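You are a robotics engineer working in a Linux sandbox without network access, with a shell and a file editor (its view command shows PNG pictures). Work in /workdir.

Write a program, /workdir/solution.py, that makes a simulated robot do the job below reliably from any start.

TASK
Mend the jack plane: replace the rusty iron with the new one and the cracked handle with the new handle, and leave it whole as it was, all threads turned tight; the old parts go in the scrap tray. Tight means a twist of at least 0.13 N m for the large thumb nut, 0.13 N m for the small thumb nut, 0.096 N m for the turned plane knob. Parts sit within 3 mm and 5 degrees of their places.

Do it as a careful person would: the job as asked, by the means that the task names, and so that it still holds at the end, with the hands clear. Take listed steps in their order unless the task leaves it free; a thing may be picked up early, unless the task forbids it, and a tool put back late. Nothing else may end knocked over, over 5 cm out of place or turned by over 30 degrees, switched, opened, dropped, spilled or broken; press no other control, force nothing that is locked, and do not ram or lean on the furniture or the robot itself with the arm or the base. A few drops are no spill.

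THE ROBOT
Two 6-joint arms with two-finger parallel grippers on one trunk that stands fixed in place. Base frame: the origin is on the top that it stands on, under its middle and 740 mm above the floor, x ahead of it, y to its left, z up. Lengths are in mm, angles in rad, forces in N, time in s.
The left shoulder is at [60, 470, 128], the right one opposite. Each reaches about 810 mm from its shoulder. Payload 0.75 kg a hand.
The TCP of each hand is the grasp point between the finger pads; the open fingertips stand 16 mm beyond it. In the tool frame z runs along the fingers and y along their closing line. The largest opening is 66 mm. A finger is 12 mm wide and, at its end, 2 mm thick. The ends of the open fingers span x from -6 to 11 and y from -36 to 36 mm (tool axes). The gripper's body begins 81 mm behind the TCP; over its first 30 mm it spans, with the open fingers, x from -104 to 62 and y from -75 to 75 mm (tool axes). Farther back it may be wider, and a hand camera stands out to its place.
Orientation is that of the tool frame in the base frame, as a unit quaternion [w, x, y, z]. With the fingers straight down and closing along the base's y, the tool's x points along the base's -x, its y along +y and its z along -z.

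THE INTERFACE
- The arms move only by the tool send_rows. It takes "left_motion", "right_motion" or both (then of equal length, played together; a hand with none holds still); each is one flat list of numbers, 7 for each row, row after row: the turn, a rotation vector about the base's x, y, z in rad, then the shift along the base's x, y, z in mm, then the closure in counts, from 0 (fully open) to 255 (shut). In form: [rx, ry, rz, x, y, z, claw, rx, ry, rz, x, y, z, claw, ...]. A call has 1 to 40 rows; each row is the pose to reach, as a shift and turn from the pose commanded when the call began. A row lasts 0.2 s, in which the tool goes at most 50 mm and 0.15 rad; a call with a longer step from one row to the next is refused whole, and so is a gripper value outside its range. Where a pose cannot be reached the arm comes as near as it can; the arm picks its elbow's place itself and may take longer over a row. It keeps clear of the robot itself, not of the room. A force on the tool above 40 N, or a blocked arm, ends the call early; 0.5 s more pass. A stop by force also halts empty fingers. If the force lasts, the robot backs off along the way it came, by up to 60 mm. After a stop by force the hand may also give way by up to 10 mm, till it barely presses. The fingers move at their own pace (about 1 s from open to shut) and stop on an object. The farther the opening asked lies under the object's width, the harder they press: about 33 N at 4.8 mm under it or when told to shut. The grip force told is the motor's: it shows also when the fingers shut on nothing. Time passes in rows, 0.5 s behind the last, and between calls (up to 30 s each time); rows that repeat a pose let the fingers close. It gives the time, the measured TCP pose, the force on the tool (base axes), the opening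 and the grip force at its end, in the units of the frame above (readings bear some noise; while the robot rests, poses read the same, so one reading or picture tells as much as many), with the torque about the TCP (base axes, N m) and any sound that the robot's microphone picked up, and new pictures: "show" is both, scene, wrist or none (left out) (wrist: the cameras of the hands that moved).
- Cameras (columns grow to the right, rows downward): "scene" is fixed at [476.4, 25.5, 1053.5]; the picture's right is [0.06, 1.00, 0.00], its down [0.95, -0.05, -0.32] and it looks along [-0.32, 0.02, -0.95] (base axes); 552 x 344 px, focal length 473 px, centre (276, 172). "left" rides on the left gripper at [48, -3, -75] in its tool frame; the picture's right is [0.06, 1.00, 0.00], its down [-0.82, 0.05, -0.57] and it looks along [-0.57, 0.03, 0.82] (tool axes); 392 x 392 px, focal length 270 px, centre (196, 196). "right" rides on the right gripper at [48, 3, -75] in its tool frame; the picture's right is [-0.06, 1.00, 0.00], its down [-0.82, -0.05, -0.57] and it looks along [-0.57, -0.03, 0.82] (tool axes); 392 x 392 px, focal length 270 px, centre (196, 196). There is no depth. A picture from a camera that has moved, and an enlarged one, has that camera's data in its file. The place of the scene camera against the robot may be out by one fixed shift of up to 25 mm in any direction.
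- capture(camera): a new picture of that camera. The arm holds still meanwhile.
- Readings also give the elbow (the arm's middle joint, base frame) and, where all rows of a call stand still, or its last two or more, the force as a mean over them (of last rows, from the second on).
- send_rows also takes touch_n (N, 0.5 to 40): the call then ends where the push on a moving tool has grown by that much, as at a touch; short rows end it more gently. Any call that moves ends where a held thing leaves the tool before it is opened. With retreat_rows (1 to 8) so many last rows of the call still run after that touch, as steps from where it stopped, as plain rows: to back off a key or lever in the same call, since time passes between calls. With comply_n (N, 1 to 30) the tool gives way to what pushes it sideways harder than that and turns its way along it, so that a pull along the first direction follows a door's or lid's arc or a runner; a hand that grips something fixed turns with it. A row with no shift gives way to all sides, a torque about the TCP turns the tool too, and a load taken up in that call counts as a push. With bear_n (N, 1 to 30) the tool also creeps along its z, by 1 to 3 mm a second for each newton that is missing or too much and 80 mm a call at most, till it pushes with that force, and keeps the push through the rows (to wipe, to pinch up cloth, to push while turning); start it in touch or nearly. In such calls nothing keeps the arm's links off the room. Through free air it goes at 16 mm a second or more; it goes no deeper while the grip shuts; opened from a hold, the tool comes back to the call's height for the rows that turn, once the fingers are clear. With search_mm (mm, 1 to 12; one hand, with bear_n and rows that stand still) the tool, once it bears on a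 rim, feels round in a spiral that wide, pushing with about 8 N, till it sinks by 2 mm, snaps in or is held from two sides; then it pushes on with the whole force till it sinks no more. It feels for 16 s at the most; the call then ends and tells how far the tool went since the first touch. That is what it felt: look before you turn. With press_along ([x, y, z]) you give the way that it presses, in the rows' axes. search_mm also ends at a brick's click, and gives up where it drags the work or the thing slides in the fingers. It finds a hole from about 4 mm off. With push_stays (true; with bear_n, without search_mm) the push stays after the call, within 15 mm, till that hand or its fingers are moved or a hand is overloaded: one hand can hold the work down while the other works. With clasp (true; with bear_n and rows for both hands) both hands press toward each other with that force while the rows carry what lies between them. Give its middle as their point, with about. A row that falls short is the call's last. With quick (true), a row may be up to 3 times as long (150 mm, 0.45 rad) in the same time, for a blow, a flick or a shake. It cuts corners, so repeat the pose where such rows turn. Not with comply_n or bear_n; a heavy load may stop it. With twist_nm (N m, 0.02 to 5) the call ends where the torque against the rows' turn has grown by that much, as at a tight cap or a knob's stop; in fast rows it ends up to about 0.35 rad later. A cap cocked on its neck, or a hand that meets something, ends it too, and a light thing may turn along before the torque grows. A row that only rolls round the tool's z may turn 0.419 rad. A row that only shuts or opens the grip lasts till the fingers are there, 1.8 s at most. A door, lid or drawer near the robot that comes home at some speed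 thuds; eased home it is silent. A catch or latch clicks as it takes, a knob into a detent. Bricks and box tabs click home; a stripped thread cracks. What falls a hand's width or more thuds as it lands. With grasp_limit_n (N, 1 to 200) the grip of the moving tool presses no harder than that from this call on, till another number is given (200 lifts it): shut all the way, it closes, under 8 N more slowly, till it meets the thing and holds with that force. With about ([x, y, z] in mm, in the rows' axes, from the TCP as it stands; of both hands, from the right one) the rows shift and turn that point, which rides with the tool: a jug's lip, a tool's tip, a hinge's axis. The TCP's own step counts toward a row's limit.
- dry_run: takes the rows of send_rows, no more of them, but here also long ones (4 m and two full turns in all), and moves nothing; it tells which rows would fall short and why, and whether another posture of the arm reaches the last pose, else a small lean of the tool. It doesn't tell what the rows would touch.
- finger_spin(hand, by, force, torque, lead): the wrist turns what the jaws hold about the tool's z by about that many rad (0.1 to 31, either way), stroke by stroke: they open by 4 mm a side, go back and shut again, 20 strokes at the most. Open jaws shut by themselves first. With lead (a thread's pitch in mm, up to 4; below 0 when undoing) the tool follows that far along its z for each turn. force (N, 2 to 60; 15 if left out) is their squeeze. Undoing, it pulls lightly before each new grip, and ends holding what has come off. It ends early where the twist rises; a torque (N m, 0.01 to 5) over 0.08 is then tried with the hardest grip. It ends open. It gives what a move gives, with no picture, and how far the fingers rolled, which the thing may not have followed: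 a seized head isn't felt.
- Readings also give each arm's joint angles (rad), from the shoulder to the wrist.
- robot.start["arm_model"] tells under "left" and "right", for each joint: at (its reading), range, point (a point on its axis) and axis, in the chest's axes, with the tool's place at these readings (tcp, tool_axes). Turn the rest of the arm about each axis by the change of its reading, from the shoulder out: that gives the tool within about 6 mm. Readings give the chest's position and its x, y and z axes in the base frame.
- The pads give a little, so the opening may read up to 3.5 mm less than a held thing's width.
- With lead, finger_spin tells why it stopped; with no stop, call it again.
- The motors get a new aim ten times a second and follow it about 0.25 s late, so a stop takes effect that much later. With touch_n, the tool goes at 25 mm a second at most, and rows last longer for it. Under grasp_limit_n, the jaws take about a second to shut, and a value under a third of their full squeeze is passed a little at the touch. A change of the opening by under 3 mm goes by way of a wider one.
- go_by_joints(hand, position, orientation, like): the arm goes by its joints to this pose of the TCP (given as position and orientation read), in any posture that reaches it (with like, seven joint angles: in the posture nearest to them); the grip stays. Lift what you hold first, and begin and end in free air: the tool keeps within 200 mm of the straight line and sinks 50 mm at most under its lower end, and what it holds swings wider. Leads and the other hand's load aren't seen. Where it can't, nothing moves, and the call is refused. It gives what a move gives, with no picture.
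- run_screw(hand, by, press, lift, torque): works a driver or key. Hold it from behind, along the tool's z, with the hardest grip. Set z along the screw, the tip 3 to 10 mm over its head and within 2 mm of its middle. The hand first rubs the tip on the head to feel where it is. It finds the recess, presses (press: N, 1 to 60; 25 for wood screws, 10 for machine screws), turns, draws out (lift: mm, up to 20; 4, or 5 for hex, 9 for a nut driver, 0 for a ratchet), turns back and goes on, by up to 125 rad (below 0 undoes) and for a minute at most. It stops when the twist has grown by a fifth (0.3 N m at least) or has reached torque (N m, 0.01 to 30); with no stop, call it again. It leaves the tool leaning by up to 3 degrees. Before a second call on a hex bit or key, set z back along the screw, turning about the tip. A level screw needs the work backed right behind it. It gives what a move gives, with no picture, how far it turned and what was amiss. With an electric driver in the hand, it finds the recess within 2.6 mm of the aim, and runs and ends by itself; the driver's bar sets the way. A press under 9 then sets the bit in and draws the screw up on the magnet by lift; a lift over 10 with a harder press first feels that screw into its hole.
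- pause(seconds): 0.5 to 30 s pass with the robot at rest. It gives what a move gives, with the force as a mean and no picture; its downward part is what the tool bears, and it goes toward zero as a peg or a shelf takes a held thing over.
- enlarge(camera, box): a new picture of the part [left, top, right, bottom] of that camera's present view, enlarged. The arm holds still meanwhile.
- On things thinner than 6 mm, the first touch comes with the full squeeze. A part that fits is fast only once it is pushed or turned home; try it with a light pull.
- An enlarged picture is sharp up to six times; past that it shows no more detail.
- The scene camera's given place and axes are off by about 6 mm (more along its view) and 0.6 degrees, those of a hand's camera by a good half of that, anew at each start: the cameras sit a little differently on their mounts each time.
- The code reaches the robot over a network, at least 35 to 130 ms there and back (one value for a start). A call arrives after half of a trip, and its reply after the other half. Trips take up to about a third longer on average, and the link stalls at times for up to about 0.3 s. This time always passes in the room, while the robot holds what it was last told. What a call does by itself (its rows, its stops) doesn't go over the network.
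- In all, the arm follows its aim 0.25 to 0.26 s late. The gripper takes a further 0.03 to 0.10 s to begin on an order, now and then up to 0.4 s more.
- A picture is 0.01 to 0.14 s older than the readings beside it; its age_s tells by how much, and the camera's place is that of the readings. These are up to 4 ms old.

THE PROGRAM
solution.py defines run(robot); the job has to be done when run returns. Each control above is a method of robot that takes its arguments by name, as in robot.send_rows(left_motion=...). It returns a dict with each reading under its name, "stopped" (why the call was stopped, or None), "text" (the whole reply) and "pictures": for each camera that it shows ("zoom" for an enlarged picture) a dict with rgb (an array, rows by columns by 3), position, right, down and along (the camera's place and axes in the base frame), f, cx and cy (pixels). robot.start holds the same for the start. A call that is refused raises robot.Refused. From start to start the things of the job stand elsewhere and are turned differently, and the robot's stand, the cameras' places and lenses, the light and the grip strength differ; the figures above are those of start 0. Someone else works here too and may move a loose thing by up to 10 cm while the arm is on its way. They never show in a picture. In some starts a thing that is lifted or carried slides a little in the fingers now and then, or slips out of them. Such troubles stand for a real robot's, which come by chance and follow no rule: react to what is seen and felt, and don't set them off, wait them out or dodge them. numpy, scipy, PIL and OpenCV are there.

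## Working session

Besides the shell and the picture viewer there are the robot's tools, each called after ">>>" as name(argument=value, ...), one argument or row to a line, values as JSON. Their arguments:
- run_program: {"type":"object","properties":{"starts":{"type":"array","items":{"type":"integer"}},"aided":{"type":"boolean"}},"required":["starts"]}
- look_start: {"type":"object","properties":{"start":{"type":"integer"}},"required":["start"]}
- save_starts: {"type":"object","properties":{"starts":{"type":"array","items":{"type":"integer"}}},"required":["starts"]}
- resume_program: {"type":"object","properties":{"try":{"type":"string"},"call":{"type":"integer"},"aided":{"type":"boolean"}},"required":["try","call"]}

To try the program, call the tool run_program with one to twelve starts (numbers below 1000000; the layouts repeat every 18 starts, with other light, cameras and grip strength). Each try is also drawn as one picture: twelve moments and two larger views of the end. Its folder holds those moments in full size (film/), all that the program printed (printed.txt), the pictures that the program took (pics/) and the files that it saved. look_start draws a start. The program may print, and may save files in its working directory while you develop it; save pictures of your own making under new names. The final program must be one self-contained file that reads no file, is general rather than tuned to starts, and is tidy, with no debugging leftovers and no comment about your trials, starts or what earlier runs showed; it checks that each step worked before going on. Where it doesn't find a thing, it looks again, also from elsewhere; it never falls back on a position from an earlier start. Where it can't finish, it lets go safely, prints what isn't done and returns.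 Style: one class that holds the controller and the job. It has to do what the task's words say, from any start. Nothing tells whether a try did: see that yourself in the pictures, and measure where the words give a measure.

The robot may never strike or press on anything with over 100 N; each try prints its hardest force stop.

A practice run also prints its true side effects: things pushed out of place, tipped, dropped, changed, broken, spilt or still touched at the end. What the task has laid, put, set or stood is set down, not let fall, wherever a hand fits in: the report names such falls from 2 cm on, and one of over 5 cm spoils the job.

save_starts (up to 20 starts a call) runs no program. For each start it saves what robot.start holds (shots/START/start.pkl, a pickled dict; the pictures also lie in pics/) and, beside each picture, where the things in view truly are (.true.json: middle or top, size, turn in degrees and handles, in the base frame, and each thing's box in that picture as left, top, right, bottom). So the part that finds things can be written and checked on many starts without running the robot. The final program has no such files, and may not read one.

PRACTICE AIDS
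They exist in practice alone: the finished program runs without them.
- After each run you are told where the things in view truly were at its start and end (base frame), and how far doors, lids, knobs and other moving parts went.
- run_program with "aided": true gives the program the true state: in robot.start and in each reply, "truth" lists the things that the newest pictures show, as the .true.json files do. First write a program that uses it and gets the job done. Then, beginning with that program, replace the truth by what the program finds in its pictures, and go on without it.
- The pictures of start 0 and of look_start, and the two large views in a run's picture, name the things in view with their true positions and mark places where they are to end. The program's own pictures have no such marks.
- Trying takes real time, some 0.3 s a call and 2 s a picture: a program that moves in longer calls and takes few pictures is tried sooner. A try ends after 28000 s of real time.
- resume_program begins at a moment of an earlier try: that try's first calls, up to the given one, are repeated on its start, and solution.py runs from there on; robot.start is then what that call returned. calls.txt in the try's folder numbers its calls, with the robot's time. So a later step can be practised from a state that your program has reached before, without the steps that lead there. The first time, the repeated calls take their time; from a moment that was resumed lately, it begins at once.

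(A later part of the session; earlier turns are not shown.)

```bash
cd /workdir && cat src/d_job.py
```

```text
# --------------------------------------------------------------------------- the job
ARM_SPREAD = np.r_[[0.014] * 3, [0.05] * 3, [0.01] * 6, [0.005] * 3, [1.5] * 6]
ARM_DRIFT = np.r_[[0.002] * 3, [0.004] * 3, np.zeros(15)]
STILL = np.array([0.6, 0.6, 0.8, 1.2, 1.2, 4]) / 1000
NUDGE = np.array([0, 0, 0.004, 0.7, 0.7, 0])
OPEN, GAPE = 66.0, 13.0
TURNS, PITCH = 6.0, 1.0
PARKED = {"left": gripping((300, 470, 280)), "right": gripping((300, -470, 280))}


class PlaneMender:
    """Moves the arms, keeps track of the things and of the arms' errors, and does the job."""

    def __init__(self, robot):
        self.robot, self.now = robot, robot.start
        self.chains = {hand: chain_of(robot.start["arm_model"][hand], robot.start["chest position"])
                       for hand in HANDS}
        self.aims = {hand: self.joints(hand) for hand in HANDS}
        self.leads = {hand: np.zeros((2, 6)) for hand in HANDS}
        self.claws = dict.fromkeys(HANDS, 0.0)
        self.mounts = {hand: inv(forward(self.chains[hand], self.joints(hand))[0])
                       @ camera_pose(robot.start["pictures"][hand]) for hand in HANDS}
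        self.errors = {hand: np.zeros(21) for hand in HANDS}
        self.looked = dict(self.aims)
        self.slots = {name: 42 + 6 * k + np.arange(6) for k, name in enumerate(MESHES)}
        self.slots.update(left=np.arange(21), right=21 + np.arange(21))
        self.spread = np.diag(np.r_[ARM_SPREAD, ARM_SPREAD, np.zeros(6 * len(MESHES))] ** 2)
        self.places = {"stand": pose()}
        self.fitted = {"knob", "rusty iron", "cap", "large nut", "cracked handle", "small nut"}
        self.held = {}
        self.adrift = dict.fromkeys(HANDS, True)
        self.busy = None
        self.turns = {"large nut": 0.0, "small nut": 0.0, "knob": 0.0}

    # ----------------------------------------------------------------------- readings
    def joints(self, hand):
        """The joint angles, refined by the finer reading of the tool's place."""
        joints = np.array(self.now[hand + "_joint angles"])[self.chains[hand]["used"]]
        tool, slopes = forward(self.chains[hand], joints)
        miss = self.now[hand + "_position"] - tool[:3, 3]
        return joints + slopes[3:].T @ np.linalg.solve(slopes[3:] @ slopes[3:].T + 2e4 * np.eye(3), miss)

    def tool(self, hand, joints=None):
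        return bent(self.chains[hand], self.joints(hand) if joints is None else joints, self.errors[hand])[0]

    def opening(self, hand):
        return self.now[hand + "_gripper_width"]

    def force(self, hand):
        return norm(self.now[hand + "_contact_force"])

    def solve(self, hand, goal, near=None):
        return backward(self.chains[hand], goal, self.errors[hand], near)

    def place_of(self, name):
        for hand, (held, grip) in self.held.items():
            if held == name:
                return self.tool(hand) @ grip
        return self.places["plane"] @ PARTS[name]["seat"] if name in self.fitted else self.places[name]

    # ----------------------------------------------------------------------- moving
    def edges(self, hand, joints):
        """The aims at which the joints come to rest at these angles, on their way down and on their way up."""
        edges = joints + friction(self.chains[hand], joints) + self.leads[hand]
        if hand in self.held:
            name, grip = self.held[hand]
            tool, slopes = forward(self.chains[hand], joints)
            weight = np.array([0, 0, PARTS[name]["weight"]])
            edges += np.r_[np.cross(tool[:3, :3] @ grip[:3, 3], weight), weight] @ slopes / STIFFNESS
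        return edges

    def send(self, hand, aims, **options):
        """Sends aims for the joints as rows of the tool; tells whether they ran on without the twist asked for."""
        for first in range(0, len(aims), 40):
            origin = forward(self.chains[hand], self.aims[hand])[0]
            rows = [np.r_[gap(origin, forward(self.chains[hand], aim)[0]), self.claws[hand]]
                    for aim in aims[first:first + 40]]
            self.now = self.robot.send_rows(**{hand + "_motion": np.ravel(rows).tolist()}, **options)
            self.aims[hand] = aims[first:first + 40][-1]
            if self.now["stopped"]:
                self.aims[hand], self.adrift[hand] = self.joints(hand), True
                if "twist_nm" in options and "torque grew" in self.now["stopped"]:
                    return False
                raise RuntimeError(f"the {hand} arm {self.now['stopped']}")
        return True

    def play(self, hand, path, pace=40.0, relax=True, **options):
        """Takes the joints through the path, each led by as much as its friction needs, and then eases the lead."""
        last, aims = self.joints(hand), [self.aims[hand]]
        for joints in path:
            down, up = self.edges(hand, joints)
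            moving = abs(joints - last) > STILL
            aim = np.where(moving, np.where(joints > last, up, down), aims[-1])
            last = np.where(moving, joints, last)
            sweep = forward(self.chains[hand], (aim + aims[-1]) / 2)[1] @ (aim - aims[-1])
            count = int(np.ceil(max(norm(sweep[3:]) / pace, norm(sweep[:3]) * 340 / pace, 0.5)))
            aims.extend(np.linspace(aims[-1], aim, count + 1)[1:])
        aims += aims[-1:] * 2 + [self.edges(hand, last).mean(axis=0) if relax else aims[-1]]
        self.send(hand, aims[1:], **options)

    def line(self, hand, start, goal, spacing):
        """The joint angles along the straight way from the start angles to the goal, or None."""
        origin = self.tool(hand, start)
        way, path = gap(origin, goal), [start]
        for share in np.linspace(0, 1, 2 + int(max(norm(way[3:]), 340 * norm(way[:3])) / spacing))[1:]:
            between = nudge(np.r_[share * way[:3], 0, 0, 0]) @ origin
            between[:3, 3] = origin[:3, 3] + share * way[3:]
            path.append(self.solve(hand, between, path[-1]))
            if path[-1] is None or abs(path[-1] - path[-2]).max() > 1:
                return None
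        return path[1:]

    def glide(self, hand, goal, pace=15.0, **options):
        path = self.line(hand, self.joints(hand), goal, 0.8 * pace)
        if path is None:
            raise RuntimeError(f"the {hand} arm cannot reach its goal")
        self.play(hand, path, pace, **options)

    def settle(self, hand, goal, tolerance=0.6, point=(0, 0, FINGERTIP), tries=7):
        """Trims the tool's pose in free air with the fewest joints that will do, and learns their friction.

        The tolerance holds sideways for that point of the tool's frame. Tells whether it was met."""
        scale = 1 / np.r_[np.radians([0.9, 0.9, 1.0]), 1, 1, 2.5] / tolerance
        for attempt in range(tries + 1):
            joints, tool = self.joints(hand), self.tool(hand)
            miss = scale * gap(tool @ pose(point), goal @ pose(point))
            if max(norm(miss[:3]), norm(miss[3:5]), abs(miss[5])) < 1:
                return True
            if attempt == tries or self.force(hand) > 15:
                return False
            slopes = forward(self.chains[hand], joints)[1]
            slopes[3:] += np.cross(slopes[:3].T, tool[:3, :3] @ point).T
            step = quietest_step(slopes * scale[:, None], miss)
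            self.play(hand, [joints + step], 25)
            short = np.clip(joints + step - self.joints(hand), -0.006, 0.006)
            self.leads[hand] = np.clip(self.leads[hand] + 0.5 * short * [step < -STILL, step > STILL], -0.02, 0.02)

    def anchor(self, hand):
        """Makes the robot's own aim, which a stop leaves unknown, agree with the one kept here."""
        self.aims[hand], self.adrift[hand] = self.edges(hand, self.joints(hand)).mean(axis=0), False
        tool = forward(self.chains[hand], self.aims[hand])[0]
        x, y, z, w = Rotation.from_matrix(tool[:3, :3]).as_quat().tolist()
        self.now = self.robot.go_by_joints(hand=hand, position=tool[:3, 3].tolist(), orientation=[w, x, y, z],
                                           like=self.now[hand + "_joint angles"])

    def set_opening(self, hand, width, **options):
        self.claws[hand] = float(np.clip(255 * (1 - width / OPEN), 0, 255))
        self.send(hand, [self.aims[hand]], **options)

    # ----------------------------------------------------------------------- keeping clear
    def obstacles(self, without=()):
        names = [name for name in (*self.places, *self.fitted) if name not in without]
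        return np.concatenate([moved(self.place_of(name), SKINS[name]["points"]) for name in names])

    def clearance(self, tool, opening, points, load=None):
        """The room that the hand and its load have among the points and over the bench."""
        points = moved(inv(tool), points[norm(points - tool[:3, 3] + 70 * tool[:3, 2], axis=1) < 240])
        fingers, body = hand_gaps(points, opening)
        room = min(fingers, body - 4, moved(tool, HAND_CORNERS)[:, 2].min())
        if load is not None:
            shape = SKINS[load[0]]["points"]
            room = min(room, box_gap(moved(inv(load[1]), points), shape.min(axis=0), shape.max(axis=0)),
                       moved(tool @ load[1], shape)[:, 2].min())
        return room

    def travel(self, hand, goal):
        """Brings the tool to the goal by the lowest way that keeps clear of everything."""
        if self.busy not in (None, hand):
            self.park(self.busy)
        self.busy = hand
        start, end = self.joints(hand), self.solve(hand, goal)
        if end is None:
            raise RuntimeError(f"the {hand} arm cannot reach its goal")
        points, load = self.obstacles(), self.held.get(hand)

        def room(joints):
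            return self.clearance(self.tool(hand, joints), self.opening(hand), points, load)

        def raised(joints, height):
            tool = self.tool(hand, joints)
            for rise in np.linspace(max(height - tool[2, 3], 0), 0, 5):
                way = self.line(hand, joints, pose((0, 0, rise)) @ tool, 30) if rise > 5 else []
                if way is not None:
                    return [joints] + way

        wanted, ways = min(25, room(start) - 2, room(end) - 2), []
        for height, out in product((0, 150, 190, 230, 270), (0, 50, 100, -50)):
            up, down = raised(start, height), raised(end, height)[::-1]
            middle = (up[-1] + down[0]) / 2
            via = pose((out, 0, 0)) @ self.tool(hand, middle)
            via[2, 3] = max(via[2, 3], height)
            middle = self.solve(hand, via, middle)
            if middle is not None and abs(2 * middle - up[-1] - down[0]).max() < 2:
                count = 2 + int(abs(up[-1] - down[0]).max() / 0.16)
                across = [*np.linspace(up[-1], middle, count)[1:], *np.linspace(middle, down[0], count)[1:]]
                ways.append((min(map(room, up + across + down)), up[1:], across, down[1:]))
                if ways[-1][0] >= wanted:
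                    break
        least, up, across, down = max(ways, key=lambda way: way[0], default=(-99, [], [], []))
        if least < min(wanted, 6):
            raise RuntimeError(f"the {hand} arm has no clear way")
        self.leads[hand] *= 0.8
        self.play(hand, up + up[-1:] + across + down, 30 if load else 40)

    def park(self, hand):
        self.travel(hand, PARKED[hand])
        self.busy = None

    def roll(self, hand, angle, rate=0.36, **options):
        """Turns only the last joint to that angle; tells whether it got there without the twist asked for."""
        turn = np.r_[0, 0, 0, 0, 0, angle - self.aims[hand][5]]
        aims = list(np.linspace(self.aims[hand], self.aims[hand] + turn, 2 + int(abs(turn[5]) / rate))[1:])
        return self.send(hand, aims + aims[-1:] * 2, **options)

    # ----------------------------------------------------------------------- seeing
    def photo(self, hand):
        self.send(hand, [self.aims[hand]], show="wrist")
        return self.now["pictures"][hand]

    def calibrate(self, hand):
        """Finds the hand camera's true seat from the outlines of the fingers; tells whether that worked."""
        shots = []
        for width in (20, 42, OPEN):
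            self.set_opening(hand, width)
            shots.append((self.photo(hand), self.opening(hand)))
        mount, share = fit_mount(shots, self.mounts[hand])
        if share > 0.8:
            self.mounts[hand] = mount
        return share > 0.8

    def assume(self, name, place, degrees, mm):
        """Starts afresh with a loose thing at a place, unsure by so much about its own axes."""
        slots = self.slots[name]
        self.places[name] = place
        self.spread[slots, :] = self.spread[:, slots] = 0
        self.spread[slots, slots] = np.r_[np.radians(degrees) * np.ones(3), mm * np.ones(3)] ** 2

    def whole(self, name, without=None):
        """A thing's mesh with the parts that are fitted to it."""
        parts = sorted(self.fitted - {without}) if name == "plane" else []
        return joined(MESHES[name], *[placed(MESHES[part], pose((0, 0, PITCH * max(self.turns.get(part, 0), 0)))
                                             @ PARTS[part]["seat"]) for part in parts])

    def cover(self, hand, with_load=True):
        """What rides on the hand and hides things from its camera, in the camera's frame."""
        meshes = [finger_mesh(self.opening(hand))]
        if with_load and hand in self.held:
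            meshes.append(placed(MESHES[self.held[hand][0]], self.held[hand][1]))
        return placed(joined(*meshes), inv(self.mounts[hand]))

    def confirm(self, hand, name, picture, starts=1):
        """Fits a thing near its known place in a hand's picture and corrects it and the arm; tells if it is there."""
        joints, slots = self.joints(hand), np.r_[self.slots[hand], self.slots[name]]
        drift = ARM_DRIFT ** 2 * min(1, 0.02 + abs(joints - self.looked[hand]).max())
        self.spread[self.slots[hand], self.slots[hand]] += drift
        self.looked[hand] = joints

        def view_with(step):
            tool = bent(self.chains[hand], joints, self.errors[hand] + step[:21])[0]
            return inv(tool @ self.mounts[hand]) @ self.places[name] @ nudge(step[21:])

        centre = view_with(np.zeros(27))
        slopes = np.transpose([step_of(inv(centre) @ view_with(step)) for step in np.eye(27) * 1e-4]) / 1e-4
        spread = slopes @ self.spread[np.ix_(slots, slots)] @ slopes.T + camera_spread(centre, 0.06, 0.2)
        view, share, left = best_fit(picture, self.whole(name), centre, spread, self.cover(hand), starts)
        if share < 0.55:
            return False
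        gain = self.spread[:, slots] @ slopes.T @ inv(spread)
        step = gain @ step_of(inv(centre) @ view)
        self.spread -= gain @ (spread - left) @ gain.T
        for side in HANDS:
            self.errors[side] = self.errors[side] + step[self.slots[side]]
        for thing in self.places:
            self.places[thing] = self.places[thing] @ nudge(step[self.slots[thing]])
        return True
```

```bash
cd /workdir && cat src/e_work.py
```

```text
    def look(self, hand, name):
        """Takes a picture, checks the hand's load in it and corrects the place of a thing that may have been nudged."""
        picture = self.photo(hand)
        if hand in self.held:
            self.inspect(hand, picture)
        self.spread[self.slots[name], self.slots[name]] += NUDGE ** 2
        if not self.confirm(hand, name, picture) and not self.confirm(hand, name, picture, 15):
            raise RuntimeError(f"the {name} is not where it was")
        return picture

    def inspect(self, hand, picture):
        """Measures how the load sits in the fingers."""
        name, grip = self.held[hand]
        if abs(self.opening(hand) - PARTS[name]["width"] + 1.5) > 3.5:
            raise RuntimeError(f"the {name} has left the fingers")
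        mount = self.mounts[hand]
        for starts, slack in ((1, 1), (20, 4)):
            spread = camera_spread(grip, slack * np.array([0.7, 2, 0.7]), slack * np.array([1.2, 0.3, 1.2]))
            view, share, _ = best_fit(picture, MESHES[name], inv(mount) @ grip, spread, self.cover(hand, False), starts)
            if share > 0.7:
                break
        if share < 0.5:
            raise RuntimeError(f"the {name} is not seen in the fingers")
        self.held[hand] = name, mount @ view

    def gauge(self, hand, name, picture):
        """How far a part on the plane is from its seat: a turn (degrees) and a shift (mm) in its own frame."""
        plane = inv(self.tool(hand) @ self.mounts[hand]) @ self.places["plane"]
        seat = plane @ PARTS[name]["seat"]
        cover = joined(self.cover(hand), placed(self.whole("plane", name), plane))
        spread = np.diag(np.r_[np.radians([2, 2, 2]), 1, 1, 3] ** 2)
        view, share, _ = best_fit(picture, MESHES[name], seat, spread, cover, 6)
        return step_of(inv(seat) @ view) * np.r_[[180 / np.pi] * 3, 1, 1, 1], share

    # ----------------------------------------------------------------------- planning
    def strain(self, hand, tool, opening, points, lift):
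        """What speaks against working with the tool at this pose and so far over it; infinite where it cannot."""
        joints = self.solve(hand, tool)
        if joints is None or self.solve(hand, pose((0, 0, lift)) @ tool, joints) is None:
            return np.inf
        room = min(self.clearance(way, opening, points) for way in
                   (tool, tool @ pose((0, 0, -35)), tool @ pose((0, 0, -70)), pose((0, 0, lift)) @ tool))
        reach = norm(tool[:2, 3] - 200 * tool[:2, 2] - self.chains[hand]["points"][1, :2])
        return np.inf if room < 0.5 else (2 / room + max(reach - 400, 220 - reach, 0) / 150
                                          + 3 * max(abs(joints[5]) - 2.7, 0) + 0.3 * (hand != self.busy))

    def plan(self, name, targets):
        """The hand, grip and target that serve best to move a part, or None; early targets are preferred."""
        part, points = PARTS[name], self.obstacles([name])
        opening, lift = part["width"] + GAPE, part["entry"] + 25
        takes = [(0, hand, inv(grip)) for hand, (held, grip) in self.held.items() if held == name] or [
            (cost + self.strain(hand, self.place_of(name) @ grip, opening, points, lift if name in self.fitted else 70),
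             hand, grip) for hand in HANDS for grip, cost in part["grips"]]
        takes = sorted((take for take in takes if take[0] < np.inf), key=lambda take: take[0])[:6]
        best = (np.inf, None)
        for rank, (target, lift) in enumerate(targets):
            for cost, hand, grip in takes:
                if cost + 0.03 * rank + 0.2 < best[0]:
                    tool = target @ grip if lift > 70 else landing(name, target, grip)
                    cost += 0.03 * rank + self.strain(hand, tool, opening, points, lift)
                    best = min(best, (cost, (hand, grip, target)), key=lambda choice: choice[0])
        return best[1]

    def rooms(self, name, targets, floor):
        """The room, seen from above, that a part would have at each of the targets."""
        points = self.obstacles([name])
        taken = cKDTree(points[points[:, 2] > floor][:, :2])
        return taken.query([moved(target, FOOTPRINTS[name])[:, :2] for target in targets])[0].min(axis=1)

    def spots(self, name, near):
        """Places on the bare bench with room round them for a part, the nearest first."""
        cells = [(x, y, 0) for x, y in product(range(-60, 400, 18), range(-400, 400, 24))
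                 if norm((x, y) - near[:2]) < 280]
        targets = [pose(cell, yaw) @ PARTS[name]["lying"] for cell in cells if self.on_mat(circle(25, 0, 8) + cell)
                   for yaw in range(0, 360, 45)]
        targets = [target for target in targets if self.on_mat(moved(target, 1.4 * FOOTPRINTS[name]))]
        if not targets:
            return []
        rooms = self.rooms(name, targets, 1)
        order = np.argsort([norm(target[:2, 3] - near[:2]) for target in targets] + 4 * np.maximum(45 - rooms, 0))
        order = order[rooms[order] > 14]
        return [(targets[k], 60) for k in np.r_[order[:24], order[24:400:7]]]

    def tray_spots(self, name):
        """Places on the tray's floor for a part; an iron goes to one side, to leave room."""
        tray = self.places["tray"]
        layout = list(product((-40, -15, 0, 15, 40), (-60, -45, 0, 45, 60), (0, 90, 180, 270)))
        targets = [tray @ pose((x, y, 4), yaw) @ PARTS[name]["lying"] for x, y, yaw in layout]
        rooms = self.rooms(name, targets, tray[2, 3] + 5.5)
        order = np.argsort(-np.minimum(rooms, 22) - ("iron" in name) * np.array([abs(y) > 0 for _, y, _ in layout]) * 9)
        return [(targets[k], 70) for k in order[rooms[order] > 12]]

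    def swing(self, hand, name):
        """The widest range of the last joint in which the hand can work a nut or the knob, and the tool's heading."""
        place, points = self.places["plane"] @ PARTS[name]["seat"], self.obstacles([name])
        tool = place @ PARTS[name]["grips"][0][0]
        joints = next((joints for yaw in (0, 180) if (joints := self.solve(hand, tool @ pose(yaw=yaw))) is not None),
                      None)
        if joints is None or self.solve(hand, pose((0, 0, 45)) @ self.tool(hand, joints), joints) is None:
            return 0.0, 0.0
        angles, best, first = np.linspace(-2.9, 2.9, 30), (0.0, 0.0), None
        for angle in angles:
            tool = self.tool(hand, np.r_[joints[:5], angle])
            clear = self.clearance(tool, PARTS[name]["width"] + GAPE, points[points[:, 2] > place[2, 3]]) > 2
            first = (angle if first is None else first) if clear else None
            if clear and angle - first > best[1] - best[0]:
                best = first, angle
        return best

    def viewpoints(self, hand, point, height):
        """Poses of the tool, so high over the bench, from which its camera sees the point; the easiest first."""
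        points, poses = self.obstacles(), []
        for yaw, back in product(range(0, 360, 30), (0.25, 0.5, 0.8)):
            tool = pose((*point[:2], 0), yaw) @ gripping((-back * height, 0, height))
            joints = self.solve(hand, tool)
            if joints is not None and self.clearance(tool, OPEN, points, self.held.get(hand)) > 30:
                poses.append((4 * back + abs(joints - self.joints(hand)).max() / 3 + self.strain(hand, tool, OPEN, points, 0), tool))
        return [tool for _, tool in sorted(poses, key=lambda pair: pair[0])]

    def nearest_hand(self, point):
        return min(HANDS, key=lambda hand: norm(point[:2] - self.chains[hand]["points"][1, :2]))

    def study(self, hand, name, heights):
        """Looks at a thing from these heights, each time from another side."""
        used = []
        self.set_opening(hand, OPEN)
        for height in heights:
            tools = self.viewpoints(hand, self.places[name][:3, 3], height)
            tools.sort(key=lambda tool: any(norm(turn_of(inv(tool) @ other)) < 1 for other in used))
            if tools:
                used.append(tools[0])
                self.travel(hand, tools[0])
                if not self.confirm(hand, name, self.photo(hand), 20 if len(used) == 1 else 4):
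                    raise RuntimeError(f"the {name} is not where it was")

    # ----------------------------------------------------------------------- handling
    def approach(self, hand, name, grip):
        """Brings the open fingers round a part, looking all the way; grip gives the tool's pose on the part."""
        thing = "plane" if name in self.fitted else name
        self.set_opening(hand, PARTS[name]["width"] + GAPE, grasp_limit_n=200)
        self.travel(hand, self.place_of(name) @ grip @ pose((0, 0, -70)))
        self.look(hand, thing)
        self.glide(hand, self.place_of(name) @ grip @ pose((0, 0, -35)))
        self.settle(hand, self.place_of(name) @ grip @ pose((0, 0, -35)), 2)
        self.look(hand, thing)
        self.glide(hand, self.place_of(name) @ grip, 10)
        self.look(hand, thing)
        self.settle(hand, self.place_of(name) @ grip)

    def close(self, hand, name, force=200):
        self.set_opening(hand, 0, grasp_limit_n=force)
        if abs(self.opening(hand) - PARTS[name]["width"] + 1.5) > 3:
            raise RuntimeError(f"the fingers missed the {name}")

    def take(self, hand, name, place):
        """Notes that the hand holds the part, which lay at that place."""
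        self.held[hand] = name, inv(self.tool(hand)) @ place
        self.fitted.discard(name)
        self.places.pop(name, None)

    def rise(self, hand, height):
        self.glide(hand, pose((0, 0, height)) @ self.tool(hand), 10)

    def pick(self, hand, name, grip):
        """Grips a part and lifts it clear, by stages so that a part that sticks is felt before the plane rises."""
        self.approach(hand, name, grip)
        lift = PARTS[name]["entry"] + 15 if name in self.fitted else 40
        self.close(hand, name)
        self.take(hand, name, self.place_of(name))
        tool = self.tool(hand)
        for height in np.linspace(12, lift, 1 + int(lift / 14)):
            self.glide(hand, pose((0, 0, height)) @ tool, 6)
            if self.tool(hand)[2, 3] - tool[2, 3] < height - 7:
                self.glide(hand, tool, 6)
                raise RuntimeError(f"the {name} sticks")
        self.inspect(hand, self.photo(hand))

    def let_go(self, hand):
        """Opens the fingers and draws them back."""
        name = self.held.pop(hand)[0]
        self.set_opening(hand, PARTS[name]["width"] + GAPE)
        self.glide(hand, self.tool(hand) @ pose((0, 0, -45)), 12)

    def put(self, hand, target):
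        """Sets the load down on the bench or in the tray."""
        name = self.held[hand][0]
        self.travel(hand, pose((0, 0, 45)) @ landing(name, target, inv(self.held[hand][1])))
        self.inspect(hand, self.photo(hand))
        tool = landing(name, target, inv(self.held[hand][1]))
        self.glide(hand, pose((0, 0, 6)) @ tool, 10)
        self.settle(hand, pose((0, 0, 6)) @ tool, 1.5)
        self.glide(hand, pose((0, 0, -2)) @ tool, 4)
        place = self.place_of(name)
        self.assume(name, pose((*place[:2, 3] - target[:2, 3], 0)) @ target, (0.2, 0.2, 3), (2, 2, 0.3))
        self.let_go(hand)
        self.look(hand, name)

    def move(self, name, targets):
        """Takes a part to one of the targets; tells whether there was a way to."""
        choice = self.plan(name, targets)
        if choice is None:
            return False
        hand, grip, target = choice
        if hand not in self.held:
            self.pick(hand, name, grip)
        self.put(hand, target)
        return True

    def over_seat(self, hand, name, height, aside=(0, 0)):
        """The tool's pose that holds the load so high over its seat; a nut keeps the turn that it has."""
        seat, grip = self.places["plane"] @ pose((*aside, height)) @ PARTS[name]["seat"], self.held[hand][1]
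        if "torque" not in PARTS[name]:
            return seat @ inv(grip)
        return seat @ gripping((0, 0, -FINGERTIP), heading(inv(seat) @ self.tool(hand)) + 180) @ pose(-grip[:3, 3])

    def height(self, name):
        """How far a part is over its seat."""
        return (inv(self.places["plane"]) @ self.place_of(name))[2, 3] - PARTS[name]["seat"][2, 3]

    def thread(self, hand, name, depth):
        """Feeds the load's hole so far over the end of its bolt."""
        entry = PARTS[name]["entry"]
        for attempt in range(8):
            aside = min(attempt // 2, 2) * 0.5 * np.array([np.cos(2.4 * attempt), np.sin(2.4 * attempt)])
            self.glide(hand, self.over_seat(hand, name, entry + 5), 8)
            self.look(hand, "plane")
            point = self.held[hand][1][:3, 3]
            self.settle(hand, self.over_seat(hand, name, entry + 3, aside), 0.45, point, 10)
            self.glide(hand, self.over_seat(hand, name, entry - depth - 2, aside), 3)
            self.look(hand, "plane")
            if self.height(name) < entry - depth / 2:
                return
        raise RuntimeError(f"the {name} does not go over its bolt")

    # ----------------------------------------------------------------------- threads
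    def wrist_for(self, name):
        """The hand that works a thread best, and the range of its last joint there."""
        place = self.places["plane"] @ PARTS[name]["seat"]
        swings = {hand: self.swing(hand, name) for hand in self.held or HANDS}
        hand = max(swings, key=lambda hand: min(np.ptp(swings[hand]), 4)
                   - norm(place[:2, 3] - self.chains[hand]["points"][1, :2]) / 60)
        if np.ptp(swings[hand]) < 1:
            raise RuntimeError(f"there is no room to turn the {name}")
        return hand, *swings[hand]

    def round_grip(self, hand, name, angle, height=0.0):
        """The tool's pose on a seated nut or knob, so high over the usual grip, with the last joint at that angle."""
        seat, grip = self.places["plane"] @ PARTS[name]["seat"], pose((0, 0, height)) @ PARTS[name]["grips"][0][0]
        for yaw in (0, 180):
            joints = self.solve(hand, seat @ grip @ pose(yaw=yaw))
            if joints is not None:
                return grip @ pose(yaw=yaw + np.degrees(joints[5] - angle))
        raise RuntimeError(f"the {hand} arm cannot reach the {name}")

    def regrip(self, hand, name, angle, force=200):
        """Opens, turns the wrist back to that angle, centres the fingers anew and shuts them."""
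        self.set_opening(hand, PARTS[name]["width"] + GAPE)
        if self.adrift[hand]:
            self.anchor(hand)
        self.roll(hand, angle)
        self.look(hand, "plane")
        grip = self.round_grip(hand, name, self.joints(hand)[5], max(self.turns[name], 0) * PITCH)
        self.settle(hand, self.place_of(name) @ grip, 0.7)
        self.close(hand, name, force)

    def tug(self, hand):
        """Pulls lightly upward; tells whether the fingers came along."""
        tool, aim = self.tool(hand), self.aims[hand]
        self.glide(hand, pose((0, 0, 7)) @ tool, 8, relax=False)
        if self.tool(hand)[2, 3] - tool[2, 3] > 4:
            return True
        self.send(hand, [aim] * 2)
        return False

    def unscrew(self, name):
        hand, low, high = self.wrist_for(name)
        self.approach(hand, name, self.round_grip(hand, name, low, self.turns[name] * PITCH))
        self.close(hand, name)
        while self.turns[name] < 2 * TURNS:
            self.roll(hand, high)
            self.turns[name] += (high - low) / (2 * np.pi)
            place = pose((0, 0, min(self.turns[name], TURNS) * PITCH)) @ self.place_of(name)
            grip = inv(self.tool(hand)) @ place
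            if self.turns[name] > TURNS - 0.5 and self.tug(hand):
                self.take(hand, name, self.tool(hand) @ grip)
                self.rise(hand, 20)
                self.look(hand, "plane")
                return
            self.regrip(hand, name, low)
        raise RuntimeError(f"the {name} does not come off")

    def start_nut(self, name):
        """Sets a nut on its bolt and turns it till the thread has it."""
        hand = self.wrist_for(name)[0]
        if not self.held:
            hand, grip, _ = self.plan(name, [(self.places["plane"] @ PARTS[name]["seat"] @ pose(yaw=yaw), 71)
                                             for yaw in range(0, 360, 45)])
            self.pick(hand, name, grip)
        hand, low, high = self.wrist_for(name)
        entry = PARTS[name]["entry"]
        self.travel(hand, self.places["plane"] @ PARTS[name]["seat"] @ self.round_grip(hand, name, low, entry + 25))
        for angle in ((low + high) / 2, high):
            self.look(hand, "plane")
            self.roll(hand, angle)
        self.look(hand, "plane")
        for _ in range(4):
            self.thread(hand, name, entry - TURNS * PITCH)
            self.glide(hand, self.over_seat(hand, name, TURNS * PITCH - 4), 4, relax=False)
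            self.roll(hand, low, 0.3)
            self.send(hand, [self.edges(hand, self.joints(hand)).mean(axis=0)] * 2)
            if not self.tug(hand):
                self.held.pop(hand)
                self.fitted.add(name)
                self.turns[name] = TURNS - (high - low) / (2 * np.pi)
                return hand, low, high
            self.rise(hand, 6)
            self.roll(hand, high)
        raise RuntimeError(f"the thread does not take the {name}")

    def screw_on(self, name):
        if name in self.fitted:
            hand, low, high = self.wrist_for(name)
            self.approach(hand, name, self.round_grip(hand, name, high, max(self.turns[name], 0) * PITCH))
        else:
            hand, low, high = self.start_nut(name)
        while self.turns[name] > -3:
            self.regrip(hand, name, high, 16)
            home = not self.roll(hand, low, 0.3 if self.turns[name] > 1.5 else 0.15, twist_nm=0.09)
            self.turns[name] -= (high - self.joints(hand)[5]) / (2 * np.pi)
            if home:
                return self.tighten(hand, name, low, high)
        raise RuntimeError(f"the {name} does not run home")

    def tighten(self, hand, name, low, high):
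        for torque in PARTS[name]["torque"] * np.array([1, 0.85, 0.72]):
            self.regrip(hand, name, min(high, (low + high) / 2 + 0.3))
            if not self.roll(hand, self.aims[hand][5] - 0.55, 0.015, twist_nm=torque):
                break
        else:
            raise RuntimeError(f"the {name} does not get tight")
        self.set_opening(hand, PARTS[name]["width"] + GAPE)
        self.anchor(hand)
        self.rise(hand, 35)
        print(name, self.gauge(hand, name, self.look(hand, "plane")))

    def check_knob(self, name):
        hand, low, high = self.wrist_for(name)
        self.approach(hand, name, self.round_grip(hand, name, min(high, (low + high) / 2 + 0.3)))
        self.tighten(hand, name, low, high)

    # ----------------------------------------------------------------------- the steps
    def set_aside(self, name):
        if not self.move(name, self.spots(name, self.place_of(name)[:3, 3])):
            raise RuntimeError(f"there is no place for the {name}")

    def scrap(self, name):
        if self.move(name, self.tray_spots(name)):
            return
        between = (self.places["tray"][:3, 3] + self.place_of(name)[:3, 3]) / 2
        if not (self.move(name, self.spots(name, between)) and self.move(name, self.tray_spots(name))):
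            raise RuntimeError(f"there is no way to bring the {name} to the tray")

    def fit(self, name):
        """Puts an iron, the cap or a handle over its bolt and down on its seat."""
        entry = PARTS[name]["entry"]
        hand, grip, _ = self.plan(name, [(self.places["plane"] @ PARTS[name]["seat"], entry + 35)])
        if hand not in self.held:
            self.pick(hand, name, grip)
        self.travel(hand, self.over_seat(hand, name, entry + 20, (0, 0)))
        self.look(hand, "plane")
        self.thread(hand, name, 7)
        for height in [*np.arange(entry - 25, 20, -25), 14, 6]:
            self.glide(hand, self.over_seat(hand, name, height), 6)
            self.look(hand, "plane")
            self.settle(hand, self.over_seat(hand, name, height), 0.7, self.held[hand][1][:3, 3], 3)
        self.glide(hand, self.over_seat(hand, name, -2), 3)
        self.look(hand, "plane")
        print("height", self.height(name))
        self.fitted.add(name)
        self.let_go(hand)
        print(name, self.gauge(hand, name, self.look(hand, "plane")))

    def begin(self):
        for hand in HANDS:
            self.play(hand, np.linspace(self.joints(hand), self.solve(hand, PARKED[hand]), 8)[1:])
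            self.anchor(hand)
            for yaw in (0, 50, -50, 100):
                if yaw:
                    self.travel(hand, PARKED[hand] @ pose(yaw=yaw))
                if self.calibrate(hand):
                    break
            else:
                raise RuntimeError(f"the {hand} camera does not make out the fingers")


def run(robot):
    PlaneMender(robot).mend()
```

```bash
cd /workdir && cat src/x_dbg.py src/x_exp6.py off.py dev.py lib.py build.sh mkresume.py pl.sh; ls runs shots | head -120
```

```text
# ---- development only
import pickle, time, traceback
np.set_printoptions(suppress=True, linewidth=200, precision=2)
DBG = {"n": 0, "log": [], "m": None, "tag": ""}
def ddraw(c, mesh, view, cover, tag, s=2):
    im = cv2.resize(np.ascontiguousarray(c['rgb']), None, fx=s, fy=s, interpolation=cv2.INTER_CUBIC)
    for u, v in (outline(c, mesh, view, cover, 3, 3000)['places'] + .5) * s - .5:
        cv2.circle(im, (int(u * 16), int(v * 16)), 12, (0, 255, 255), -1, cv2.LINE_AA, 4)
    cv2.putText(im, tag, (5, 18), 0, .6, (255, 255, 0), 2)
    cv2.imwrite(f"o{DBG['n']:03d}.jpg", im[..., ::-1]); DBG['n'] += 1
_best_fit = best_fit
def best_fit(picture, mesh, centre, spread, cover=None, starts=1):
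    r = _best_fit(picture, mesh, centre, spread, cover, starts); d = step_of(inv(centre) @ r[0])
    print(f"   fit o{DBG['n']:03d} {DBG['tag']} share {r[1]:.2f} step", np.degrees(d[:3]), d[3:], 'sd', np.degrees(np.sqrt(np.diag(r[2])[:3])), np.sqrt(np.diag(r[2])[3:]))
    ddraw(picture, mesh, r[0], cover, f"{DBG['n']} {DBG['tag']} {r[1]:.2f}")
    return r
class Spy:
    def __init__(s, robot): s.r = robot; s.start = robot.start; s.Refused = robot.Refused; s.n = 0
    def __getattr__(s, k):
        f = getattr(s.r, k)
        def g(**kw):
            r = f(**kw); s.n += 1
            DBG['log'].append((s.n, k, kw, {a: b for a, b in r.items() if a not in ('pictures', 'truth')}))
            if r.get('stopped') or k in ('finger_spin',): print(f'  [{s.n}]', k, {a: b for a, b in kw.items() if 'motion' not in a}, 'STOP', r.get('stopped'), '|', ' / '.join(l for l in r['text'].split('\n') if not l.startswith(('left_', 'right_', 'chest'))))
            return r
        return g
def wrap(name, show=lambda *a, **k: ''):
    f = getattr(PlaneMender, name)
    def g(self, *a, **k):
        DBG['tag'] = name + ' ' + ' '.join(x for x in a if isinstance(x, str))
        tag = DBG['tag']; n0 = self.robot.n
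        r = f(self, *a, **k)
        t = show(self, r, *a, **k)
        if t is not None: print(f"[{n0}-{self.robot.n} t{self.now['time']:.0f}]", tag, t)
        return r
    setattr(PlaneMender, name, g)
def _miss(self, r, hand, goal, *a, **k):
    g = gap(self.tool(hand), goal)
    return f"at {goal[:3, 3].round(0)} miss {np.degrees(g[:3])} {g[3:]} F {self.now[hand + '_contact_force']} w {self.opening(hand)}"
for _n in ('settle', 'glide', 'travel'): wrap(_n, _miss)
wrap('confirm', lambda *a, **k: None)
def finish(m):
    pickle.dump(DBG['log'], open('log.pkl', 'wb'))
def run(robot):
    if "STATE" in globals(): m = PlaneMender.__new__(PlaneMender); m.robot = Spy(robot); m.now = robot.start
    else: m = PlaneMender(Spy(robot))
    try: exp(m, robot)
    except Exception: print(traceback.format_exc())
    finish(m); print('.\n' * 1 + ' ' * 3000 + '.')
TN = {'plane': 'jack plane', 'tray': 'scrap tray', 'new iron': 'new iron', 'new handle': 'new handle', 'cap': 'lever cap', 'large nut': 'large thumb nut', 'small nut': 'small thumb nut', 'rusty iron': 'rusty iron', 'cracked handle': 'cracked handle', 'knob': 'turned plane knob'}
PlaneMender.on_mat = lambda self, p: bool(((p[:, 0] > -30) & (p[:, 0] < 320)).all())
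def survey(self, _=None):
    m = self; tr = {t['name']: t for t in m.robot.start['truth']}; rng = np.random.default_rng(1)
    for n, z in (('plane', 0), ('tray', 0), ('new iron', 14), ('new handle', 0)):
        t = tr[TN[n]]; m.assume(n, pose((*(t['centre'][:2] + rng.normal(0, 3, 2)), z), t['yaw'] + rng.normal(0, 1)), (0.1, 0.1, 2), (5, 5, 0.2))
    m.assume('rest', m.places['new iron'], 0.1, 0.1)
    m.begin()
    h = m.nearest_hand(m.places['tray'][:3, 3]); o = HANDS[h == 'left']
    m.study(o, 'plane', (200, 170, 150)); m.study(o, 'new handle', (170,)); m.study(o, 'new iron', (150,))
    m.study(h, 'plane', (200, 170, 150)); m.study(h, 'tray', (200, 170))
PlaneMender.survey = survey
STEPS = [('survey', None), ('unscrew', 'large nut'), ('set_aside', 'large nut'), ('set_aside', 'cap'), ('scrap', 'rusty iron'), ('fit', 'new iron'), ('fit', 'cap'), ('screw_on', 'large nut'),
         ('unscrew', 'small nut'), ('set_aside', 'small nut'), ('scrap', 'cracked handle'), ('fit', 'new handle'), ('screw_on', 'small nut'), ('check_knob', 'knob')]
def tru(m):
    return ' | '.join(f"{t['name'][:9]} {t['centre']} {t['yaw']} {t['tilt']}".replace('.0', '') for t in m.now.get('truth', []) if 'centre' in t and (t['name'] == 'jack plane' or t['name'] == TN.get(DBG.get('part'))))
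wrap('look', lambda m, r, hand, *a: tru(m) + (f" grip {np.degrees(turn_of(inv(DBG['g0']) @ m.held[hand][1]))} {m.held[hand][1][:3, 3]} h {m.height(m.held[hand][0]):.1f}" if hand in m.held else ''))
wrap('inspect', lambda m, r, hand, *a: None)
wrap('take', lambda m, r, hand, *a: DBG.update(g0=m.held[hand][1]) or str(m.held[hand][1][:3, 3]))
wrap('tug', lambda m, r, hand: f"{r} F {m.now[hand + '_contact_force']}")
wrap('close', lambda m, r, hand, *a: f"w {m.opening(hand)} G {m.now[hand + '_grasp_force']}")
wrap('roll', lambda m, r, hand, *a, **k: f"{r} j5 {m.joints(hand)[5]:.3f} lag {m.aims[hand][5] - m.joints(hand)[5]:.3f} Tz {m.now[hand + '_torque'][2]} F {m.now[hand + '_contact_force']} turns {m.turns.get(DBG.get('part'), 0):.2f}")
wrap('anchor', lambda m, r, hand: f"{m.tool(hand)[:3, 3]} F {m.now[hand + '_contact_force']}")
wrap('wrist_for', lambda m, r, *a: str(r))
def exp(m, robot):
    first = 0
    if 'STATE' in globals():
        import base64; first, m.robot.n, d, g = pickle.loads(base64.b64decode(STATE)); m.__dict__.update(d); DBG['g0'] = g
    for k, (step, name) in list(enumerate(STEPS))[first:globals().get('LAST', 99)]:
        d = {a: b for a, b in m.__dict__.items() if a not in ('robot', 'now')}
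        pickle.dump((k, m.robot.n, d, DBG.get('g0')), open(f'state{k}.pkl', 'wb'))
        print(f'==== {k} {step} {name} call {m.robot.n} t {m.now["time"]} real {time.strftime("%X")}'); DBG['part'] = name
        getattr(m, step)(name)
    if m.busy: m.park(m.busy)
exec(open('/workdir/solution.py').read().split('# ---- development only')[0])
import pickle, time, glob, dev
np.set_printoptions(suppress=True, linewidth=200, precision=2)
def state(run, k):
    k, n, d, g = pickle.load(open(f'/workdir/runs/{run}/state{k}.pkl', 'rb'))
    m = PlaneMender.__new__(PlaneMender); m.__dict__.update(d)
    m.now = [r for r in pickle.load(open(f'/workdir/runs/{run}/log.pkl', 'rb')) if r[0] <= n and 'time' in r[3] and 'left_position' in r[3]][-1][3]
    return m
def shots(run):
    """(call, hand, reply, picture file) for each logged hand picture"""
    L = [(n, 'left' if 'left_motion' in kw else 'right', r) for n, k, kw, r in pickle.load(open(f'/workdir/runs/{run}/log.pkl', 'rb')) if kw.get('show') == 'wrist']
    fs = sorted((f for f in glob.glob(f'/workdir/runs/{run}/pics/*.png') if f.endswith(('left.png', 'right.png'))), key=lambda f: int(f.split('/')[-1].split('_')[0]))
    return [(*l, f) for l, f in zip(L, fs[-len(L):])]
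def draw(c, mesh, view, cover=None, s=2, im=None, col=(0, 255, 255)):
    if im is None: im = cv2.resize(c['rgb'], None, fx=s, fy=s, interpolation=cv2.INTER_CUBIC)
    for u, v in (outline(c, mesh, view, cover, 3, 3000)['places'] + .5) * s - .5: cv2.circle(im, (int(u * 16), int(v * 16)), 12, col, -1, cv2.LINE_AA, 4)
    return im
import json, numpy as np, cv2, glob, pickle
from scipy.spatial.transform import Rotation as Rot
np.set_printoptions(suppress=True,linewidth=200,precision=2)
def load(png):
    c=json.load(open(png[:-4]+'.json'))
    for k in ('position','right','down','along'): c[k]=np.array(c[k],float)
    c['rgb']=cv2.imread(png)[...,::-1].copy(); return c
def truth(i):
    return {o['name']:o for o in json.load(open(f'/workdir/shots/{i%18}/pics/000_scene.true.json'))['things']}
def pose_of(o,z=0):
    T=np.eye(4); T[:3,:3]=Rot.from_euler('z',o['yaw'],degrees=True).as_matrix(); T[:3,3]=[*o['centre'][:2],z]; return T
def camT(c):
    T=np.eye(4); T[:3,:3]=Rot.from_matrix(np.array([c['right'],c['down'],c['along']]).T).as_matrix(); T[:3,3]=c['position']; return T
def proj(c,M,P):
    Q=np.asarray(P,float)@M[:3,:3].T+M[:3,3]
    return np.stack([c['cx']+c['f']*Q[...,0]/Q[...,2]-.5,c['cy']+c['f']*Q[...,1]/Q[...,2]-.5],-1)
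def rectify(c,M,axis,val,ar,br,s=6,grid=10):
    a=np.arange(ar[0],ar[1],1/s); b=np.arange(br[1],br[0],-1/s); A,B=np.meshgrid(a,b); V=np.full_like(A,val)
    P=np.stack({'y':(A,V,B),'z':(A,B,V),'x':(V,A,B)}[axis],-1); uv=proj(c,M,P).astype(np.float32)
    im=cv2.remap(c['rgb'],uv[...,0],uv[...,1],cv2.INTER_CUBIC)
    for x in range(int(np.ceil(ar[0]/grid))*grid,ar[1],grid):
        for y in range(int(np.ceil(br[0]/grid))*grid,br[1],grid):
            cv2.drawMarker(im,(int((x-ar[0])*s),int((br[1]-y)*s)),(0,255,255),cv2.MARKER_CROSS,5)
        cv2.putText(im,str(x),(int((x-ar[0])*s)-8,10),0,.35,(255,255,0))
    for y in range(int(np.ceil(br[0]/grid))*grid,br[1],grid): cv2.putText(im,str(y),(0,int((br[1]-y)*s)+4),0,.35,(255,255,0))
    return im
def sheet(path,ims,n):
    w=max(i.shape[1] for i in ims); rows=[]
    for k in range(0,len(ims),n):
        r=ims[k:k+n]; h=max(i.shape[0] for i in r); row=np.zeros((h,w*n,3),np.uint8)
        for j,i in enumerate(r): row[:i.shape[0],j*w:j*w+i.shape[1]]=i
        rows.append(row)
    cv2.imwrite(path,np.vstack(rows)[...,::-1])
for _f in ('0_head','a_geom','b_parts','c_find'):
    import os
    if os.path.exists(f'/workdir/src/{_f}.py'): exec(open(f'/workdir/src/{_f}.py').read())
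from dev import *
def draw(c,mesh,view,cover=None,s=2,im=None,col=(0,255,255)):
    if im is None: im=cv2.resize(c['rgb'],None,fx=s,fy=s,interpolation=cv2.INTER_CUBIC)
    for u,v in (outline(c,mesh,view,cover,3,3000)['places']+.5)*s-.5: cv2.circle(im,(int(u*16),int(v*16)),12,col,-1,cv2.LINE_AA,4)
    return im
#!/bin/bash
# build.sh [dev files...]: concatenates the sources; extra files are appended for development
cd /workdir; cat src/0_head.py src/a_geom.py src/b_parts.py $(ls src/c_find.py 2>/dev/null) src/d_job.py src/e_work.py "$@" > solution.py; python3 -m py_compile solution.py && wc -l solution.py
import sys,pickle,base64
b=open(f'runs/{sys.argv[1]}/state{sys.argv[2]}.pkl','rb').read()
open('src/x_state.py','w').write(f'STATE = {base64.b64encode(b)!r}\n'+(f'LAST = {sys.argv[3]}\n' if len(sys.argv)>3 else ''))
print('call',pickle.loads(b)[1])
#!/bin/bash
# pl.sh RUN FROMSTEP [grep -v pattern]: compact log
awk -v s="==== $2 " 'index($0,s)==1{f=1} f' runs/$1/printed.txt | grep -v '^ *\.\?$' | sed -E 's/ +/ /g; s/\[ /[/g; s/ \]/]/g; s/ sd .*//; s/(left|right) //; s/\.0\b//g' | grep -vE "${3:-XXXX}" | cut -c1-${4:-190}
runs:
003_start0
004_start1
004_start12
004_start15
004_start18
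004_start19
004_start33
004_start6
005_start0
006_start0
006_start2
009_start10
009_start2
010_start10
011_start10
012_start10
013_start10
013_start2
014_start10
014_start2
015_start10
015_start2
015_start4
016_start6
017_start6
018_start10
018_start14
018_start2
019_start2
020_start2
021_start2

shots:
0
1
10
11
12
13
14
15
16
17
18
19
2
20
21
22
23
24
25
26
27
28
29
3
30
31
32
33
34
35
36
37
38
39
4
40
41
42
43
44
45
46
47
48
49
5
50
51
52
53
54
55
56
57
58
59
6
60
61
62
63
64
65
66
67
68
69
7
70
71
72
73
74
75
76
77
8
9
```

```bash
cd /workdir && cat mont.py crop.py; S=0.7 python3 mont.py /tmp/m1.png 3 $(for i in 0 1 2 3 4 5 6 7 8 9 10 15; do echo shots/$i/pics/000_scene.png; done); ls runs/021_start2/pics | head -20; cat shots/1/pics/000_scene.true.json | head -c 2500
```

```text
import sys, numpy as np
from PIL import Image
out=sys.argv[1]; n=int(sys.argv[2]); fs=sys.argv[3:]
ims=[Image.open(f).convert('RGB') for f in fs]
w=max(i.width for i in ims); h=max(i.height for i in ims)
M=Image.new('RGB',(w*n,h*((len(ims)+n-1)//n)))
for k,i in enumerate(ims): M.paste(i,((k%n)*w,(k//n)*h))
import os
k=float(os.environ.get("S",1)); M.resize((int(M.width*k),int(M.height*k)),Image.LANCZOS).save(out)
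import sys, numpy as np
from PIL import Image
# crop.py OUT ncols l,t,r,b scale files...
out=sys.argv[1]; n=int(sys.argv[2]); box=eval(sys.argv[3]); k=float(sys.argv[4]); fs=sys.argv[5:]
ims=[Image.open(f).convert('RGB').crop(box) for f in fs]; ims=[i.resize((int(i.width*k),int(i.height*k)),Image.LANCZOS) for i in ims]
w,h=ims[0].size; M=Image.new('RGB',(w*n,h*((len(ims)+n-1)//n)))
for k,i in enumerate(ims): M.paste(i,((k%n)*w,(k//n)*h))
M.save(out)
156_left.json
156_left.png
161_right.json
161_right.png
163_right.json
163_right.png
165_right.json
165_right.png
177_right.json
177_right.png
180_right.json
180_right.png
185_right.json
185_right.png
190_left.json
190_left.png
192_left.json
192_left.png
194_left.json
194_left.png
{"time_s": 0.0, "things": [{"name": "jack plane", "centre": [103.0, 66.0, 54.0], "size": [300.0, 56.0, 108.0], "yaw": 95.0, "tilt": 0, "foot_top_z": [0.0, 108.0], "box": [221, 126, 299, 217]}, {"name": "new iron", "centre": [254.0, 254.0, 14.0], "size": [120.0, 47.0, 4.0], "yaw": 120.0, "tilt": 0, "foot_top_z": [12.0, 16.0], "box": [333, 130, 355, 172]}, {"name": "lever cap", "centre": [105.0, 43.0, 26.0], "size": [73.0, 44.0, 34.0], "yaw": 95.0, "tilt": 0, "foot_top_z": [9.0, 43.0], "box": [242, 157, 270, 188]}, {"name": "new handle", "centre": [218.0, 258.0, 28.0], "size": [80.0, 24.0, 94.0], "yaw": -143.0, "tilt": 89, "foot_top_z": [9.0, 46.0], "box": [321, 123, 349, 157]}, {"name": "turned plane knob", "centre": [113.0, -54.0, 32.0], "size": [40.0, 40.0, 51.0], "yaw": 95.0, "tilt": 0, "foot_top_z": [6.0, 57.0], "box": [226, 192, 241, 207]}, {"name": "large thumb nut", "centre": [104.0, 50.0, 50.0], "size": [30.0, 30.0, 14.0], "yaw": 95.0, "tilt": 0, "foot_top_z": [43.0, 57.0], "box": [251, 162, 262, 173]}, {"name": "small thumb nut", "centre": [95.0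, 163.0, 107.0], "size": [22.0, 22.0, 14.0], "yaw": 95.0, "tilt": 0, "foot_top_z": [100.0, 114.0], "box": [277, 122, 285, 131]}, {"name": "rusty iron", "centre": [104.0, 49.0, 16.0], "size": [120.0, 47.0, 4.0], "yaw": 95.0, "tilt": 12, "foot_top_z": [1.0, 30.0], "box": [239, 149, 276, 193]}, {"name": "cracked handle", "centre": [95.0, 163.0, 53.0], "size": [80.0, 24.0, 94.0], "yaw": 95.0, "tilt": 0, "foot_top_z": [6.0, 100.0], "box": [269, 118, 292, 153]}, {"name": "scrap", "top": [160.0, -230.0, 4.0], "size": [164.0, 214.0], "yaw": 90.0}, {"name": "iron rest", "centre": [228.0, 239.0, 6.0], "size": [78.0, 110.0, 12.0], "yaw": 120.0, "tilt": 0, "foot_top_z": [0.0, 12.0], "box": [312, 134, 352, 163]}, {"name": "scrap tray", "centre": [160.0, -230.0, 14.0], "size": [170.0, 220.0, 28.0], "yaw": 90.0, "tilt": 0, "foot_top_z": [0.0, 28.0], "box": [151, 214, 245, 319]}]}
```

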